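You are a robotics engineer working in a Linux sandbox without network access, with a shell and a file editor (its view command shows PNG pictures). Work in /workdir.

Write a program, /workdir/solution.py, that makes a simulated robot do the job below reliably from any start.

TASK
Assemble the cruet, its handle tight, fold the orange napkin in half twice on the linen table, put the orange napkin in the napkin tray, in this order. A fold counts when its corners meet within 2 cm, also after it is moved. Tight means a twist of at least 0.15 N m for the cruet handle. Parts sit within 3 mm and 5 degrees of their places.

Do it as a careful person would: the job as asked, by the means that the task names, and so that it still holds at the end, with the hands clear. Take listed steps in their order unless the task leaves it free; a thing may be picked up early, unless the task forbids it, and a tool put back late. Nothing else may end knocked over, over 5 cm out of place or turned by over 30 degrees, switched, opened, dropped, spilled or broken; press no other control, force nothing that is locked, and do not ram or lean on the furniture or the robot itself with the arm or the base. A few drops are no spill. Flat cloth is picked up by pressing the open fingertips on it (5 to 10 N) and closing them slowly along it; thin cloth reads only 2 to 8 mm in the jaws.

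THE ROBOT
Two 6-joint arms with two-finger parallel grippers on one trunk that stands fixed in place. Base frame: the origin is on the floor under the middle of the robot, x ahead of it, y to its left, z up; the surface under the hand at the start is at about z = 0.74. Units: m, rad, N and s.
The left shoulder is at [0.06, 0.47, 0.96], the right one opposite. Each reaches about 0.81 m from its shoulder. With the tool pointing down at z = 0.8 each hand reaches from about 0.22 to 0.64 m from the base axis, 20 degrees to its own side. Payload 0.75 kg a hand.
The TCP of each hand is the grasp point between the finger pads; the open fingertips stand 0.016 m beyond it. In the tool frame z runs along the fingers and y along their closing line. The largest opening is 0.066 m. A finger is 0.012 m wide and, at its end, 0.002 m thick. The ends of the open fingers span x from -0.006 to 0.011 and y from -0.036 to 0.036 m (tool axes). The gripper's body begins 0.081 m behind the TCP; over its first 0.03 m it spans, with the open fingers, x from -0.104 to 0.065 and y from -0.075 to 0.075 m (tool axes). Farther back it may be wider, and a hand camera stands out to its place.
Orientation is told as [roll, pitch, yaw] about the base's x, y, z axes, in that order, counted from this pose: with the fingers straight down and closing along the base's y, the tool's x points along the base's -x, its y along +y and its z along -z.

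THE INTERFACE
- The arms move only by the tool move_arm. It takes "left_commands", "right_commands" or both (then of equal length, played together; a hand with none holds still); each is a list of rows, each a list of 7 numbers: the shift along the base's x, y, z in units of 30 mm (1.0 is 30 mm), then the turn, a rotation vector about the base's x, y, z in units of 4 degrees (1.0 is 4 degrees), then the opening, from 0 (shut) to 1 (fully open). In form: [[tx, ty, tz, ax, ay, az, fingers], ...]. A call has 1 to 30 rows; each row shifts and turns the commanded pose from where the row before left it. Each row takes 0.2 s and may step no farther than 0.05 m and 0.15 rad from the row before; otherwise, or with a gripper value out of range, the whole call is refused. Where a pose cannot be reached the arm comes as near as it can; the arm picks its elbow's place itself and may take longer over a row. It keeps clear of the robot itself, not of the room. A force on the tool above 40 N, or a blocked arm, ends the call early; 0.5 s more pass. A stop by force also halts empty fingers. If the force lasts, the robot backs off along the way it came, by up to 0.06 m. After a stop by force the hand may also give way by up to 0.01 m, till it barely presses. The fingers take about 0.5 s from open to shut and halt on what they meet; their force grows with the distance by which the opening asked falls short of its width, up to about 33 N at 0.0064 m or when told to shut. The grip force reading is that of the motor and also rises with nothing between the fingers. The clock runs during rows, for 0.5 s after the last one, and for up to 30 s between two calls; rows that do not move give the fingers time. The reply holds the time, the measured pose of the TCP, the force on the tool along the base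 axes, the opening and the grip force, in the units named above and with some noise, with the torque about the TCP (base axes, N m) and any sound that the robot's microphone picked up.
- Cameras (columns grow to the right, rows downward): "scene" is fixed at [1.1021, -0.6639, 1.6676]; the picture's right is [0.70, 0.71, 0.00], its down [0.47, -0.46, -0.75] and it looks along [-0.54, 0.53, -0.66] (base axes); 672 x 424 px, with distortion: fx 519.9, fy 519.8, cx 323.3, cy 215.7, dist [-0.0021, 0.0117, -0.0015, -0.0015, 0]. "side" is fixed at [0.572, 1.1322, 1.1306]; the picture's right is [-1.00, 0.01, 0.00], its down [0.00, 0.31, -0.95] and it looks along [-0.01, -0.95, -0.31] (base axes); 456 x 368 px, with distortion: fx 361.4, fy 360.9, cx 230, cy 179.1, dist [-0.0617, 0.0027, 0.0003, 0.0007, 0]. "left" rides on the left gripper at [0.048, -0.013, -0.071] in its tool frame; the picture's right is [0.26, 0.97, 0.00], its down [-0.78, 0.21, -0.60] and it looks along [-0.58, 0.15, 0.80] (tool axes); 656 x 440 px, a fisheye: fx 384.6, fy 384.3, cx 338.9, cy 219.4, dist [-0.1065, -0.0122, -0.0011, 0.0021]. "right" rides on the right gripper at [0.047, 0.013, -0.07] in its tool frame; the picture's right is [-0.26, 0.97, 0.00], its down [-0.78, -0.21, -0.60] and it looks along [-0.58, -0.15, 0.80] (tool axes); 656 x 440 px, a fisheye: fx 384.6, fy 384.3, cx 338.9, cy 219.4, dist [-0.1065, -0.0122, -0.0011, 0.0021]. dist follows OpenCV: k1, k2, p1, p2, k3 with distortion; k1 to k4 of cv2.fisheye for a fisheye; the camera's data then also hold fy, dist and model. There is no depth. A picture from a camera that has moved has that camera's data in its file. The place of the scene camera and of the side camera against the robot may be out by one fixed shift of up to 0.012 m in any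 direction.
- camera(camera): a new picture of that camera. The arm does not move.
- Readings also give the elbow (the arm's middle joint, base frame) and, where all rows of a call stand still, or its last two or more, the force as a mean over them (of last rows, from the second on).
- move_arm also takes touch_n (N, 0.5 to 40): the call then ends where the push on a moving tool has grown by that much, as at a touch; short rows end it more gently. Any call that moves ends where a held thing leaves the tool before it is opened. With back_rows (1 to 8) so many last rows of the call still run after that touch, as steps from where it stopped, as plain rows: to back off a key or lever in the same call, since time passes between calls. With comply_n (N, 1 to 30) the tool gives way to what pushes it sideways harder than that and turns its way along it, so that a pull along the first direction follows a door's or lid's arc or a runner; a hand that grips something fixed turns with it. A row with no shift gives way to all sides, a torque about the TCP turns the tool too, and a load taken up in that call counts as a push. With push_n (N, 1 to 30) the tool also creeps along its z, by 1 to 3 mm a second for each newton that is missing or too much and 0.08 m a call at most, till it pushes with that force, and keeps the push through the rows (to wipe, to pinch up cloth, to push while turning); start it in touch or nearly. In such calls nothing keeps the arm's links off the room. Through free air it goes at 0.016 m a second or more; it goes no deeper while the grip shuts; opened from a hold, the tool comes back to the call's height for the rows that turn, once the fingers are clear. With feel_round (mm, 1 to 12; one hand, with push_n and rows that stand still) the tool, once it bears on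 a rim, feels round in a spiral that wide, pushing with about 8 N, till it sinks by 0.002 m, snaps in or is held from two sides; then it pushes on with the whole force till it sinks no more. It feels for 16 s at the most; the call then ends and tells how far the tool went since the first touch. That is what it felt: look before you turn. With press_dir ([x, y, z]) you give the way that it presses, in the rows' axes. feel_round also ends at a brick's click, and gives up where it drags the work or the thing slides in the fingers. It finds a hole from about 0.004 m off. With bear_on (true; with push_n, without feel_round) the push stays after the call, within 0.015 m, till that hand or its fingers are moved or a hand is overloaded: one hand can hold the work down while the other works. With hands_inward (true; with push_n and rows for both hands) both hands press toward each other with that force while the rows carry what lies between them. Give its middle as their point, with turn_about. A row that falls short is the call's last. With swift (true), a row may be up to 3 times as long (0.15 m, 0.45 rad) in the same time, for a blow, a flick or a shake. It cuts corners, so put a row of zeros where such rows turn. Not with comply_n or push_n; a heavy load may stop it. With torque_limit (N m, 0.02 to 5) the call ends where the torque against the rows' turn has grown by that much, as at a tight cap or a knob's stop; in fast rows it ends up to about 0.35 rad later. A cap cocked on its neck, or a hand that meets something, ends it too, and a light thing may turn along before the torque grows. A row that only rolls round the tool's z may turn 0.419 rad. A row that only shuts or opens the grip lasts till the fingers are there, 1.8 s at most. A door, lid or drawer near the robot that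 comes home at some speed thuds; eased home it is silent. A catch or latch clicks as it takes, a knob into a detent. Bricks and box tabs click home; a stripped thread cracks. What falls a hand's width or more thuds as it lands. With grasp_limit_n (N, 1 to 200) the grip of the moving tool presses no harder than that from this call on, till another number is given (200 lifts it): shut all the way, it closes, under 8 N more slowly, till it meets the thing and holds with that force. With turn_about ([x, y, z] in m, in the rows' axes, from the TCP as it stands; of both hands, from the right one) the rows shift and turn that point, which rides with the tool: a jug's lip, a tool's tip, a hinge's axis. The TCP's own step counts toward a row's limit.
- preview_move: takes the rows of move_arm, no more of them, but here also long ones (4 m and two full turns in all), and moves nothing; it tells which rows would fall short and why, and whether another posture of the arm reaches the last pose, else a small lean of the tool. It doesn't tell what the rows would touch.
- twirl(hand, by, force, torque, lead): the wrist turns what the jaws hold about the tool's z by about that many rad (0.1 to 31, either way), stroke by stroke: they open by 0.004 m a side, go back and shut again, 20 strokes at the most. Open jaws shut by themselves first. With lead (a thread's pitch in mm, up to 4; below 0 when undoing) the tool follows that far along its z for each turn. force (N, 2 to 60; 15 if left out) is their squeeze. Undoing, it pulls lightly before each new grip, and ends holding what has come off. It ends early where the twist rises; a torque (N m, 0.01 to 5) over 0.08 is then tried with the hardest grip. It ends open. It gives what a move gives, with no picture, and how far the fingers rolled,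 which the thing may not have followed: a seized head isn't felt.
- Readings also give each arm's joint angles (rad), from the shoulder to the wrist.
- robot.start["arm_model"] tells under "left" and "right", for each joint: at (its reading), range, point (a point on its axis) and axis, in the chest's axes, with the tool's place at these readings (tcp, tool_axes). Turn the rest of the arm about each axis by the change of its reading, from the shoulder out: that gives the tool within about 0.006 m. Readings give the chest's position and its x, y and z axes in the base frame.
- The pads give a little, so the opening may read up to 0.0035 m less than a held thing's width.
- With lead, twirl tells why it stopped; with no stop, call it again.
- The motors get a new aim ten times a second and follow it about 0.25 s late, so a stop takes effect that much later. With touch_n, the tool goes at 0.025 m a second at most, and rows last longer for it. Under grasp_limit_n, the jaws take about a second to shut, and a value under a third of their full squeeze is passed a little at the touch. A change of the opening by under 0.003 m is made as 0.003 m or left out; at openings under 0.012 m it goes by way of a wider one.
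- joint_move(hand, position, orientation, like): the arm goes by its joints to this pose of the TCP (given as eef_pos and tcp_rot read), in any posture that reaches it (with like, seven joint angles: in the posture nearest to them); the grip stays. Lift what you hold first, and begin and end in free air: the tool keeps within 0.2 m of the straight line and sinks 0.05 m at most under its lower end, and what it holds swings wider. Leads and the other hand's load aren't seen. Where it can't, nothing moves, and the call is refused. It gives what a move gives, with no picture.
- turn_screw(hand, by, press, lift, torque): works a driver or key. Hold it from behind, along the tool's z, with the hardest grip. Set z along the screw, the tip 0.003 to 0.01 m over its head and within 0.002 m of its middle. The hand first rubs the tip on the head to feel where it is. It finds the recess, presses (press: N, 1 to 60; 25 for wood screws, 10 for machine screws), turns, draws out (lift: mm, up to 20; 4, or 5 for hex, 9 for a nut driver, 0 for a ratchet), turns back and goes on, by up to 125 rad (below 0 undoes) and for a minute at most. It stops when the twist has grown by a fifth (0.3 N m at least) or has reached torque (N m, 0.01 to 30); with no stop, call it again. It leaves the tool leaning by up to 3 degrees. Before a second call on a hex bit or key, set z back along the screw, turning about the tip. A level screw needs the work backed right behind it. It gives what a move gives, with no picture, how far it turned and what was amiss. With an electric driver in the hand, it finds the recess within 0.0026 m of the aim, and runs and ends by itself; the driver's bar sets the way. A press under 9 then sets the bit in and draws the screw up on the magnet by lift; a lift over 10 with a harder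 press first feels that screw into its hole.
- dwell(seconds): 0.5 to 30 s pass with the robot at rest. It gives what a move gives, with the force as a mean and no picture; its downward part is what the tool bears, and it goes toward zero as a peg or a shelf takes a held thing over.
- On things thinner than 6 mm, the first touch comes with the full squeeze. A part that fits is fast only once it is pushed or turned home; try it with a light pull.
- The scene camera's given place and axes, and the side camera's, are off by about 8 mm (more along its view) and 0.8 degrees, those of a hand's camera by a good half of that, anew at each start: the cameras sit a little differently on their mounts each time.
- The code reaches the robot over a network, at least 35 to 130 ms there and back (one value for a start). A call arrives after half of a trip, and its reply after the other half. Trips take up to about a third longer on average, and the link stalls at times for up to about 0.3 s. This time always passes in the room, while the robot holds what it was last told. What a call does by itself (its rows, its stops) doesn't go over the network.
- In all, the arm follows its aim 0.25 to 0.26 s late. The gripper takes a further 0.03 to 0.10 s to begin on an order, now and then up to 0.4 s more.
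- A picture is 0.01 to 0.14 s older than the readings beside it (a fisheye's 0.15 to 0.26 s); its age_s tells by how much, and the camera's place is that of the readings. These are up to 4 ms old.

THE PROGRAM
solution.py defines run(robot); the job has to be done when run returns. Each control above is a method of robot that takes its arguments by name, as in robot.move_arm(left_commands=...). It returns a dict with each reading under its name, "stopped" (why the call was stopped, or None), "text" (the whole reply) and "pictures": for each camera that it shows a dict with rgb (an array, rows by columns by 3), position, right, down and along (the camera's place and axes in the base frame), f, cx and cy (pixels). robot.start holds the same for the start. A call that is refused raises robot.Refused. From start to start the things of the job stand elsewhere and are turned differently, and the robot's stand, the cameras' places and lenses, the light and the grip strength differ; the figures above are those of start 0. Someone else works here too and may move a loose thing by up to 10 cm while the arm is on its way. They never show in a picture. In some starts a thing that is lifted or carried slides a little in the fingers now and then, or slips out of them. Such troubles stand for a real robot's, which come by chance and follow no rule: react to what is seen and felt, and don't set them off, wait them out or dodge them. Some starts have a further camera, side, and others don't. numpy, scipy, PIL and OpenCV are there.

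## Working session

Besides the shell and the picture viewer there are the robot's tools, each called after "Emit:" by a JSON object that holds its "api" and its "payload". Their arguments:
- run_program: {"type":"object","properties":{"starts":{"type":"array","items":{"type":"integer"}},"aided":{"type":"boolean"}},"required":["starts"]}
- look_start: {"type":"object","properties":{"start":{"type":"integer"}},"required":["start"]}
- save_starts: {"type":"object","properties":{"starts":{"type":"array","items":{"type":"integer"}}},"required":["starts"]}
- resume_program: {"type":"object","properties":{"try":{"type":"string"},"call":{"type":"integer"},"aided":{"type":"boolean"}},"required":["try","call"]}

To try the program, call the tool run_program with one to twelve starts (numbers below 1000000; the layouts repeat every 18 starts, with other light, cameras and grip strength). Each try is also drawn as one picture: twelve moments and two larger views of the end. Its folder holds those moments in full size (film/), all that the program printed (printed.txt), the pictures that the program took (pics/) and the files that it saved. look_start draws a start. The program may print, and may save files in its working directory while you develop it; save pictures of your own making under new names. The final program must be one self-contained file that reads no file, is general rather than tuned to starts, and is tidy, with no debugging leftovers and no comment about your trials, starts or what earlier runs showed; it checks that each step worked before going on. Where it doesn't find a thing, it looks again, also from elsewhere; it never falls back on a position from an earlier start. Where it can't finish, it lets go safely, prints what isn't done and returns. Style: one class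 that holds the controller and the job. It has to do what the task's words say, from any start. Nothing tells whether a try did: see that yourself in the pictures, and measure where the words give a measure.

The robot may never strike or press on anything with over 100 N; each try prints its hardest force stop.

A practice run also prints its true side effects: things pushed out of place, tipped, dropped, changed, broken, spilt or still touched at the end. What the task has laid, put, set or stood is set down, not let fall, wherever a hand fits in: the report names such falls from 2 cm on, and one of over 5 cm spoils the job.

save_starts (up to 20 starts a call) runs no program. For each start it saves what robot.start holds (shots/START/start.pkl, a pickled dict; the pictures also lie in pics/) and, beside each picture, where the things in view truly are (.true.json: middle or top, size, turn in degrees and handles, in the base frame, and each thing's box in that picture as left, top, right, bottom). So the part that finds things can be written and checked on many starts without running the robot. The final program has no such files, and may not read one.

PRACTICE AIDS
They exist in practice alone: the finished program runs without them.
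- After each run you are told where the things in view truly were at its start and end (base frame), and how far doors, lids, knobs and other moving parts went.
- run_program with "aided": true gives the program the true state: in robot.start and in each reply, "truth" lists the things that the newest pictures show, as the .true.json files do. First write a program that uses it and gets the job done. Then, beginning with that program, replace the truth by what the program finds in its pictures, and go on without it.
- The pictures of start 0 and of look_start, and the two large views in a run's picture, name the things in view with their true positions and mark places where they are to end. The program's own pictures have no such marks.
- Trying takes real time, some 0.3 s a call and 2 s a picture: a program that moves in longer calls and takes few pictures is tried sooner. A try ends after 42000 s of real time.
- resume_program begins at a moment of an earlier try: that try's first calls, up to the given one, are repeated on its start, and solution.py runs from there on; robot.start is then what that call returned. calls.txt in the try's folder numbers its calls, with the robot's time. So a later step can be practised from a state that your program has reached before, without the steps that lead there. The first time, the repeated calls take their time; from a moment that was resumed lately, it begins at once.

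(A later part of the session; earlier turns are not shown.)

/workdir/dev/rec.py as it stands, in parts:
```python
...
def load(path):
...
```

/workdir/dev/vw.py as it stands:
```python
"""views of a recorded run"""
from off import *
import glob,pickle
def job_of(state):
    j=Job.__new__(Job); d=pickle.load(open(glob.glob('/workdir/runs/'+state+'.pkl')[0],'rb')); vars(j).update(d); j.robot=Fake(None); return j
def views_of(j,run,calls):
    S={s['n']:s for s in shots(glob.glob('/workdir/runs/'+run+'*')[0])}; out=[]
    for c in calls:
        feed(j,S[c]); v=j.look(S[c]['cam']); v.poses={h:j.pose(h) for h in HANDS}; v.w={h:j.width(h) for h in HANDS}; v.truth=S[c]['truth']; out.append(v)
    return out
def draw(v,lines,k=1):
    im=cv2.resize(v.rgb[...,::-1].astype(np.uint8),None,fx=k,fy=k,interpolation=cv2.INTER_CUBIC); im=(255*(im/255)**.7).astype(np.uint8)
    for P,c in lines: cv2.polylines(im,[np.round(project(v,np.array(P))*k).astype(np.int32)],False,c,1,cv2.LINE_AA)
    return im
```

View /workdir/tmp/m.png

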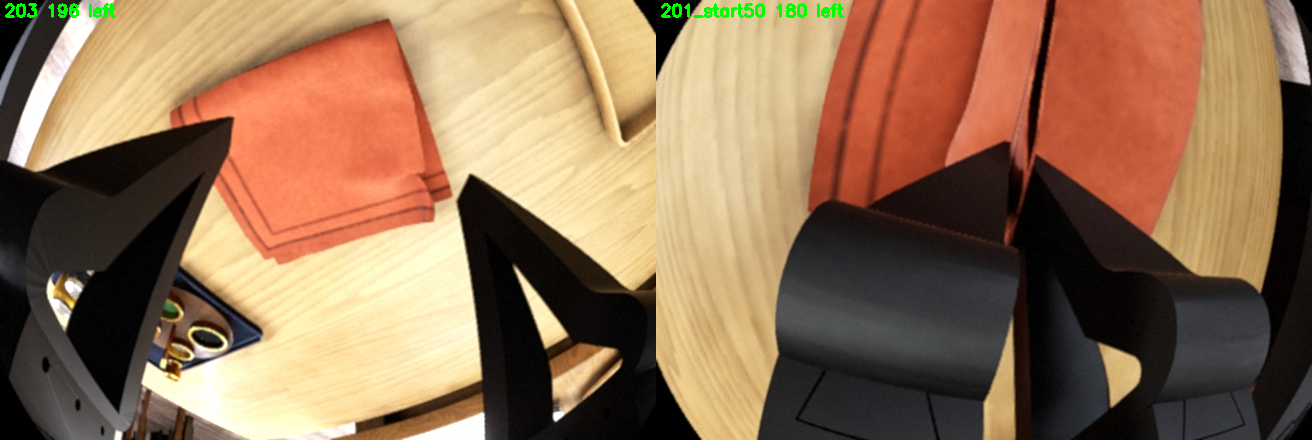

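View /workdir/start0/pics/000_scene.png

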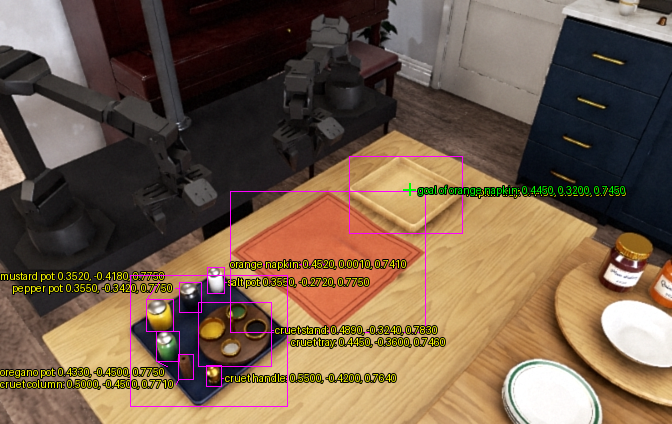

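```bash
cd /workdir && cat tmp/g1.py; python3 tmp/g1.py 186 189 200 201; cat tmp/g2.py | head -30; python3 tmp/g2.py 186 189 200 201
```

```text
import sys,re,glob,numpy as np
np.set_printoptions(precision=1,suppress=True,linewidth=200)
V=lambda s:np.array(eval(s),float)
R=[]
for r in sys.argv[1:]:
  for d in sorted(glob.glob(f'/workdir/runs/{r}*')):
    T=open(d+'/out.txt').read()
    a=re.findall(r'fold1 0-3(\S+) 1-2(\S+)',T); f=re.findall(r'span (\S+) 3-2(\S+) 0-2(\S+) 1-2(\S+)',T); t=re.findall(r'tray 3-2(\S+) 0-2(\S+) 1-2(\S+).*gap (\d+)',T)
    if not(t and f): continue
    f,t=f[-1],t[-1]
    def ltd(x): c3,c0,c1=map(V,x); return np.r_[c1,c0-c3,(c0+c3-c1)/2]
    R.append((r,float(f[0])*1000,np.r_[V(a[-1][0]),V(a[-1][1])] if a else np.zeros(4),ltd(f[1:]),ltd(t[:3]),int(t[3])))
def gap(x):
    L,T,D=x[:2],x[2:4],x[4:]; return np.hypot(3,max([np.linalg.norm(L),np.linalg.norm(T)]+[np.linalg.norm(D+a*T/2+b*L/2) for a in(-1,1) for b in(-1,1)]))
if __name__=='__main__':
  for r in sys.argv[1:]:
    S=[x for x in R if x[0]==r]
    for k,l in ((2,'fold1 03 12'),(3,'fold2 L T D'),(4,'tray  L T D')): A=np.array([x[k] for x in S]); print(r,l,A.mean(0),'sd',A.std(0,ddof=1))
    print('  gaps',[x[5] for x in S],'span',[int(x[1]) for x in S])
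186 fold1 03 12 [-4.9 -3.1  0.1 -0.6] sd [2.6 2.8 1.5 4. ]
186 fold2 L T D [-2.4 -1.3  4.4  2.6 -2.7 -2.4] sd [1.5 1.1 2.4 2.5 2.8 7.7]
186 tray  L T D [-2.1  1.   8.9  4.1 -5.5  1.6] sd [ 1.3  0.8  2.5  1.7  3.1 11.2]
  gaps [16, 12, 8, 24, 17, 10, 19] span [122, 131, 127, 109, 132, 117, 116]
189 fold1 03 12 [-4.6 -5.2  4.1 -1. ] sd [4.1 2.  3.  3.1]
189 fold2 L T D [-0.1  2.4  4.9  3.4 -0.5 -7.8] sd [2.5 4.4 3.3 4.2 3.9 6.8]
189 tray  L T D [ 1.1  4.9  7.9  4.  -4.2 -1.3] sd [2.9 4.4 4.3 2.6 3.5 5.8]
  gaps [14, 7, 15, 18, 12, 12, 23, 13] span [129, 120, 128, 129, 134, 129, 116, 124]
200 fold1 03 12 [-5.7 -3.6  0.7 -0.7] sd [1.  1.6 1.9 2.1]
200 fold2 L T D [-3.7 -2.4  7.3  4.7  6.9 -4. ] sd [1.3 2.2 6.4 4.8 5.7 8.4]
200 tray  L T D [-3.3  0.6 11.6  5.9  4.4 -3.4] sd [1.8 2.3 7.3 4.6 7.5 6.9]
  gaps [18, 14, 15, 9, 29, 8, 26] span [129, 127, 120, 128, 112, 128, 132]
201 fold1 03 12 [-4.6 -3.2  0.4 -0.4] sd [1.1 1.3 0.5 0.5]
201 fold2 L T D [-2.  -1.4  6.4  4.2 10.6 -3.8] sd [2.  1.9 5.4 4.5 3.2 3.8]
201 tray  L T D [-2.4  1.2 10.6  6.6  6.5 -0.3] sd [3.  1.5 7.7 4.3 4.6 4.7]
  gaps [10, 15, 26, 8, 18] span [116, 113, 126, 120, 121]
import sys,re,glob,numpy as np
np.set_printoptions(precision=0,suppress=True,linewidth=200,sign=' ',floatmode='fixed')
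def P(l,k):
    m=re.search(rf' {k}(\[[^\]]*\])',l); return np.array(eval(m[1]),float) if m else np.full(3,np.nan)
f=lambda v:' '.join(f'{x:4.0f}' for x in v)
print('run      fold1(strip) scoopw| lifted  | traced       | 3 traced | shut(tool x,z) | drop | final T | span gap')
A=[]
for r in sys.argv[1:]:
  for d in sorted(glob.glob(f'/workdir/runs/{r}*')):
    T=open(d+'/out.txt').read()
    if 'SAVED held2' not in T or 'fold2 span' not in T: continue
    a=re.findall(r'fold1 0-3(\S+)',T); a=np.array(eval(a[-1])) if a else np.full(2,np.nan)
    L=T[:T.rindex('SAVED pair')].split('\n'); last=lambda k,n=-1:[l for l in L if k in l][n]
    fit,mar,sh=last('] fit'),last('] margin'),last('] shut'); sc=re.search(r'w\[(\d+)',last('] shut',-2))[1]
    dr=[l for l in T[T.rindex('SAVED held2'):].split('\n') if '] drop' in l][0]
    m=re.findall(r'span (\S+) 3-2(\S+) 0-2(\S+) 1-2(\S+)',T)[-1]; t=re.findall(r'tray .*gap (\d+)',T)
    D=lambda l:P(l,0)-P(l,3)
    row=np.r_[-a[1],a[0],D(fit)[:2],D(mar),P(mar,3),D(sh)[[0,2]],D(dr)[[0,2]],np.array(eval(m[2]))-eval(m[1])]; A.append(row)
    print(d[-11:-8]+d[-2:],f(row[:2]),f'{sc:>4}|',f(row[2:4]),'|',f(row[4:7]),'|',f(row[7:10]),'|',f(row[10:12]),'|',f(row[12:14]),'|',f(row[14:]),'|',m[0],t and t[-1],'m',re.search(r'margin (\S+ moved \S+)',mar)[1])
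print('mean ',f(np.nanmean(A,0))); print('sd   ',f(np.nanstd(A,0)))
run      fold1(strip) scoopw| lifted  | traced       | 3 traced | shut(tool x,z) | drop | final T | span gap
18631    7   -6   90|    0    2 |   -8   13    3 |   12    1   22 |  -12    3 |  -10    4 |    3    4 | 0.122 16 m 24 moved 5
18632    1   -2   65|    1    0 |   -3    2    2 |    6   11   23 |   -1   -1 |    1    0 |    0    1 | 0.131 12 m 24 moved 1
18635    5   -8   21|   -1    3 |   -2    6    4 |   11   -7   26 |   -7    1 |   -4    1 |    5    2 | 0.127 8 m 26 moved 0
18636    1   -5   19|   -1   -2 |   -4    0    4 |   19   -4   24 |   -7  -10 |    2   -4 |    4    2 | 0.109 24 m 29 moved 0
18637    6   -8   78|    3   -4 |   -5    9    7 |   24   -2   22 |  -15    2 |  -13    2 |    7    7 | 0.132 17 m 23 moved 6
18638    2   -3   33|   -1   -2 |   -3    1    4 |   18  -17   25 |   -4   -2 |   -1   -1 |    5   -1 | 0.117 10 m 27 moved 0
18639    0   -2   61|   -2    0 |   -4    4    4 |   16   -5   22 |   -9  -13 |   -4   -5 |    7    3 | 0.116 19 m 27 moved 0
18933    7  -11   89|    5   -7 |   -3    2    3 |   18  -10   23 |   -6   -3 |   -2   -1 |    4    2 | 0.129 14 m 25 moved 0
18940    3   -5   59|    2   -2 |   -3    3    3 |   16   -7   26 |   -5   -2 |   -3    0 |    5   -2 | 0.120 7 m 26 moved 0
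18941    8   -5   85|   -3    5 |   -8   16    5 |    7    3   25 |  -19    5 |  -21   10 |    9    9 | 0.128 15 m 24 moved 3
18942    6   -8   85|   -2    7 |  -10   12    8 |   17    0   22 |  -28   -4 |  -21   -2 |   10   10 | 0.129 18 m 24 moved 6
18943    7   -7   84|    3   -4 |   -3    4    4 |   19    1   22 |   -6   -1 |   -4   -1 |    4    3 | 0.134 12 m 21 moved 6
18944    3   -1   55|    1    0 |   -2    2    2 |   16    1   27 |   -5   -1 |   -4   -1 |    5    1 | 0.129 12 m 22 moved 6
18945    4    1   22|    2    2 |    1    4    1 |   16   -8   23 |    1    1 |   -1    3 |    1    4 | 0.116 23 m 28 moved 0
18946    4   -1   64|    1    0 |   -2    4    2 |   17   -8   28 |   -4    1 |   -1    2 |    1    0 | 0.124 13 m 27 moved 0
20047    4   -7   19|    0   -2 |   -8   10    9 |   21    0   21 |  -19   -8 |  -12   -4 |   10    9 | 0.129 18 m 24 moved 12
20048    3   -5   21|    0    1 |   -4    4    2 |   12    4   25 |   -5   -2 |   -6    1 |    3   -2 | 0.127 14 m 24 moved 3
20049    1   -4   43|    0   -3 |   -3    2    3 |   15   -6   26 |   -6   -4 |   -4   -3 |    6    1 | 0.120 15 m 25 moved 0
20050    5   -6   22|   -4   20 |  -10   17    5 |   13    0   27 |  -17   10 |  -15   11 |    0    1 | 0.128 9 m 21 moved 0
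20051    3    1   31|   -8   19 |  -11   21    4 |   16   -7   27 |  -20   11 |  -18   13 |   12   22 | 0.153 [] m 22 moved 0
20052    5   -6   21|    0   -2 |   -3    7   14 |   12  -16    9 |  -11    0 |  -15    0 |   18   11 | 0.112 29 m 21 moved 0
20053    5   -6   83|   -1    8 |   -2    8    5 |   13   -7   22 |   -4   -1 |    2    2 |    2    6 | 0.128 8 m 28 moved 0
20054    2   -6   20|   -5    5 |   -9   12    4 |   17    3   23 |  -25   -9 |  -24   -6 |   12    7 | 0.132 26 m 24 moved 2
20141    2   -3   70|    0   -3 |   -3   -1    3 |   12   -5   27 |   -1   -4 |    2   -2 |    4    2 | 0.116 10 m 26 moved 0
20147    4   -4   38|    2   -1 |   -2    1    2 |   16   -2   28 |   -3    0 |   -1    1 |    1    3 | 0.113 15 m 28 moved 0
20150    5   -5   87|   -3    8 |   -9   15    6 |   16   -5   23 |  -24   -1 |  -23   -1 |   14   11 | 0.126 26 m 28 moved 0
20151    3   -6   42|    1   -3 |   -1   -1    2 |   14   -3   27 |    0   -3 |    1   -2 |    3   -1 | 0.120 8 m 22 moved 0
20152    2   -5   78|   -1   -2 |   -1   -1    2 |   10   -9   26 |   -1   -4 |    0   -3 |   21   -4 | 0.105 [] m 24 moved -9
20154    2   -5   65|   -2    2 |   -4    4    3 |   12    6   25 |  -11   -2 |  -10   -2 |   10    6 | 0.121 18 m 24 moved 5
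mean     4   -5   -0    2   -4    6    4   15   -3   24   -9   -1   -7    0    6    4
sd       2    3    3    6    3    6    3    4    6    4    8    5    8    4    5    5
```

```bash
cd /workdir && cat dev/rec.py | head -70; cat dev/tr.py | head -60; cat tmp/lg.py
```

```text
"""dev-only recorder around robot"""
import pickle, time, numpy as np
class Rec:
    def __init__(s,robot):
        s._r=robot; s.start=robot.start; s.Refused=robot.Refused; s.f=open('log.pkl','wb'); s.n=0
        s.truth=robot.start.get('truth'); s._d(('start',{},robot.start))
    def _d(s,x):
        pickle.dump(x,s.f); s.f.flush()
    def note(s,k,v=None): s._d(('note',{'k':k},v))
    def true(s,name):
        for t in s.truth or []:
            if t['name']==name and 'centre' in t: return t
    def __getattr__(s,name):
        fn=getattr(s._r,name)
        def call(**kw):
            r=fn(**kw); s.n+=1
            if r.get('truth'): s.truth=r['truth']
            q={k:v for k,v in r.items() if k!='arm_model'}; q['n']=s.n
            if q.get('pictures'):
                import cv2
                q['pictures']={c:dict(p,rgb=cv2.imencode('.png',p['rgb'])[1]) for c,p in q['pictures'].items()}
            s._d((name,kw,q)); return r
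        return call
def load(path):
    import cv2,glob,os
    if isinstance(path,int): path=glob.glob(f'/workdir/runs/{path:03d}_*')[0]
    out=[]
    with open(os.path.join(path,'log.pkl'),'rb') as f:
        while True:
            try: x=pickle.load(f)
            except Exception: break
            if x[0]!='note':
                for p in (x[2].get('pictures') or {}).values():
                    if p['rgb'].ndim<3: p['rgb']=cv2.imdecode(p['rgb'],1)
            out.append(x)
    return out
def shots(path,cam=None):
    """(picture, last readings, truth, call number, camera)"""
    last=None; out=[]
    for name,kw,r in load(path):
        if name=='note': continue
        if 't' in r and 'right_eef_pos' in r: last=r
        for c,p in (r.get('pictures') or {}).items():
            if cam is None or c==cam: out.append(dict(pic=p,read=last,truth=r.get('truth'),n=r.get('n',0),cam=c))
    return out
"""Exp with a trace of the job's steps (out.txt) and of true movements of things"""
from exp import *
import job,traceback,time
FULL=dict(column='cruet column',handle='cruet handle',mustard='mustard pot',oregano='oregano pot',pepper='pepper pot',salt='salt pot',stand='cruet stand')
def mm(v): return '('+' '.join(f'{x*1000:.1f}' for x in v)+')'
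def short(x):
    if isinstance(x,(bool,np.bool_,str,int)) or x is None: return str(x)[:70]
    if isinstance(x,(float,np.floating)): return f'{x:.3f}'
    if isinstance(x,np.ndarray) and x.shape==(3,): return mm(x)
    if isinstance(x,Record) and hasattr(x,'support'): return f'fit{mm(x.place)} s{x.support:.2f} n{x.count} c{getattr(x,"colour",0):.2f}'
    if isinstance(x,Record) and hasattr(x,'twist'): return f'{"S" if x.reached else "-"} {x.twist:.2f}'
    if isinstance(x,Record) and hasattr(x,'torque'): return str(x.torque)
    return ''
class Trace(Exp):
    last={}; depth=0
    def rel(s,n):
        a,b=s.robot.true(FULL[n]),s.robot.true(FULL['stand'])
        if not(a and b): return ''
        f=lambda t:at_height(t['centre'],t['foot_top_z'][0])
        return f"true{mm(f(a)-f(b)-turn(UP*np.radians(b['yaw']+90))@PARTS[n].seat)} tilt{a['tilt']}"
    def watch(s):
        for t in s.robot.truth or []:
            if 'centre' in t and 'bread' not in t['name']:
                c=np.array(t['centre']); o=s.last.get(t['name'])
                if o is None or norm(c-o[0])>.012 or abs(t.get('tilt',0)-o[1])>4:
                    if o is not None and (t['name'] not in s.busy or abs(t.get('tilt',0)-o[1])>4): print(f'  !! [{s.robot.n}]',t['name'],mm(o[0]),'->',mm(c),t.get('yaw'),'tilt',t.get('tilt'))
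                    s.last[t['name']]=c,t.get('tilt',0)
    busy=()
    def play(s,*a,**k):
        r=super().play(*a,**k)
        extra=[x for x in s.reading['text'].split('\n') if not x.startswith(('left_','right_','chest','t:','left joints allow','right joints allow','stop'))]
        if r or extra: print(f'  ** [{s.robot.n}]',(r or '')[:110],*extra)
        s.watch(); return r
    def look(s,c):
        v=super().look(c); s.watch(); return v
    def search_part(s,*a):
        s.lastfit=super().search_part(*a); return s.lastfit
def traced(name,extra=None,save=False):
    def f(s,*a,**k):
        n0=s.robot.n
        if save: s.save(f'{name}{n0}')
        if name=='insert': s.busy=(FULL[a[0]],)
        r=getattr(super(Trace,s),name)(*a,**k)
        if name=='sits': s.busy=()
        print(f'[{n0}-{s.robot.n}]',name,*filter(None,map(short,a)),'->',short(r),extra(s,*a) if extra else ''); return r
    setattr(Trace,name,f)
traced('pick',lambda s,n:f'w{s.width("right")} {short(s.lastfit)}'); traced('insert',lambda s,n:mm(s.held_pose()[0]-s.seat(n))); traced('put_back'); traced('wiggle'); traced('take_stock')
traced('sight_held',lambda s,v,n:f'held{mm(s.held[0])} pitch{np.degrees(s.held[1][0,2]):.1f} seen{mm(s.held_pose()[0]-s.seat(n))} {s.rel(n)}')
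traced('sits',lambda s,n:f'seen{mm(s.places[n]-s.seat(n))} {s.rel(n)}')
traced('is_down'); traced('turn_handle',lambda s,*a:f'w{s.width("right")}'); traced('tighten',lambda s:(s.look('right') and 0,s.rel('handle'),[(t['centre'],t['yaw']) for t in map(s.robot.true,('cruet handle','cruet stand')) if t]),save=True)
traced('fit_part',save=True)
import sys,re; sys.path[:0]=['/workdir/dev','/workdir']
from vw import *
def i(v): return str(np.round(np.array(v)*1e3).astype(int).tolist()).replace(', ',',')
# usage: lg.py run lo hi hands
r,lo,hi,H=sys.argv[1],int(sys.argv[2]),int(sys.argv[3]),sys.argv[4]; d=glob.glob('runs/'+r+'*')[0]; j=job_of([f for f in glob.glob(d+'/*.pkl') if 'log' not in f][0][5:-4])
for name,kw,q in load(d):
    if name=='move_arm' and lo<=q['n']<=hi:
        j.reading=q; print(q['n'],*[f"{h[0]}{len(kw[h+'_commands'])} {i(j.tips(h)-UP*.74)} F{i(np.array(q[h+'_wrist_force'])/1e3)} w{q[h+'_grip_width']*1e3:.1f}"+(f" T{q[h+'_wrist_torque'][2]} q6 {j.angles(h)[5]:.2f}" if 'T' in H else '') for h in HANDS if h[0] in H and h+'_commands' in kw],(q['stopped'] or '')[11:50])
```

```bash
cd /workdir && cat > tmp/gf.py <<'E'
import sys,pickle,glob
def it(d):
    with open(d+'/log.pkl','rb') as f:
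        while True:
            try: yield pickle.load(f)
            except Exception: return
for r in sys.argv[1:]:
  for d in sorted(glob.glob('runs/'+r+'*')):
    o={'left':[],'right':[]}; prev={}
    for name,kw,q in it(d):
        if name!='move_arm': continue
        for h in o:
            if h+'_commands' in kw: prev[h]=kw[h+'_commands'][-1][6]
            if prev.get(h)==0 and q[h+'_grip_width']<.01: o[h].append(f"{q[h+'_grasp_force']:.0f}")
            elif o[h] and o[h][-1]!='|': o[h].append('|')
    print(d); 
    for h in o: print('  ',h[0],' '.join(o[h]))
E
python3 tmp/gf.py 201_start5
```

```text
runs/201_start50
   l 24 24 24 24 24 24 | 28 28 28 28 28 28 28 28 27 28 28 28 | 28 28 28 29 28 28 | 8 8 8 8 8 8 8 7 11 | 17 17 17 17 28 28 |
   r 28 28 28 28 28 28 28 28 28 28 28 28 28 28 27 28 28 28 28 27 28 | 28 28 28 28 28 28 28 28 28 28 28 28 28 28 28 28 29 | 6 28 28 28 28 28 28 |
runs/201_start51
   l 20 20 20 20 20 20 | 32 32 32 32 32 32 32 32 32 32 | 6 6 6 6 6 6 | 10 10 9 10 9 10 10 | 32 32 32 32 32 32 |
   r 32 32 32 32 32 31 32 32 32 33 32 32 32 32 32 32 32 32 32 | 32 32 32 32 32 32 32 32 33 32 32 32 32 32 | 32 31 30 31 31 31 31 |
runs/201_start52
   l 25 24 25 25 25 25 | 25 25 25 24 25 25 25 25 25 | 3 22 22 21 22 22 | 25 24 25 25 25 25 |
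   r 25 25 25 25 25 25 25 25 25 25 25 25 25 25 25 25 25 | 25 25 25 25 25 25 25 25 25 25 24 25 25 |
runs/201_start54
   l 22 22 22 22 22 22 22 22 | 33 33 33 33 33 33 33 33 33 33 33 33 34 | 23 8 8 8 8 9 | 34 33 33 33 33 33 33 34 | 12 11 12 11 9 10 |
   r 33 33 33 32 33 33 34 33 33 33 33 33 34 33 34 32 33 33 33 33 33 33 | 33 33 33 33 33 33 33 33 33 33 33 33 33 33 33 | 12 10 10 11 10 11 10 |
```

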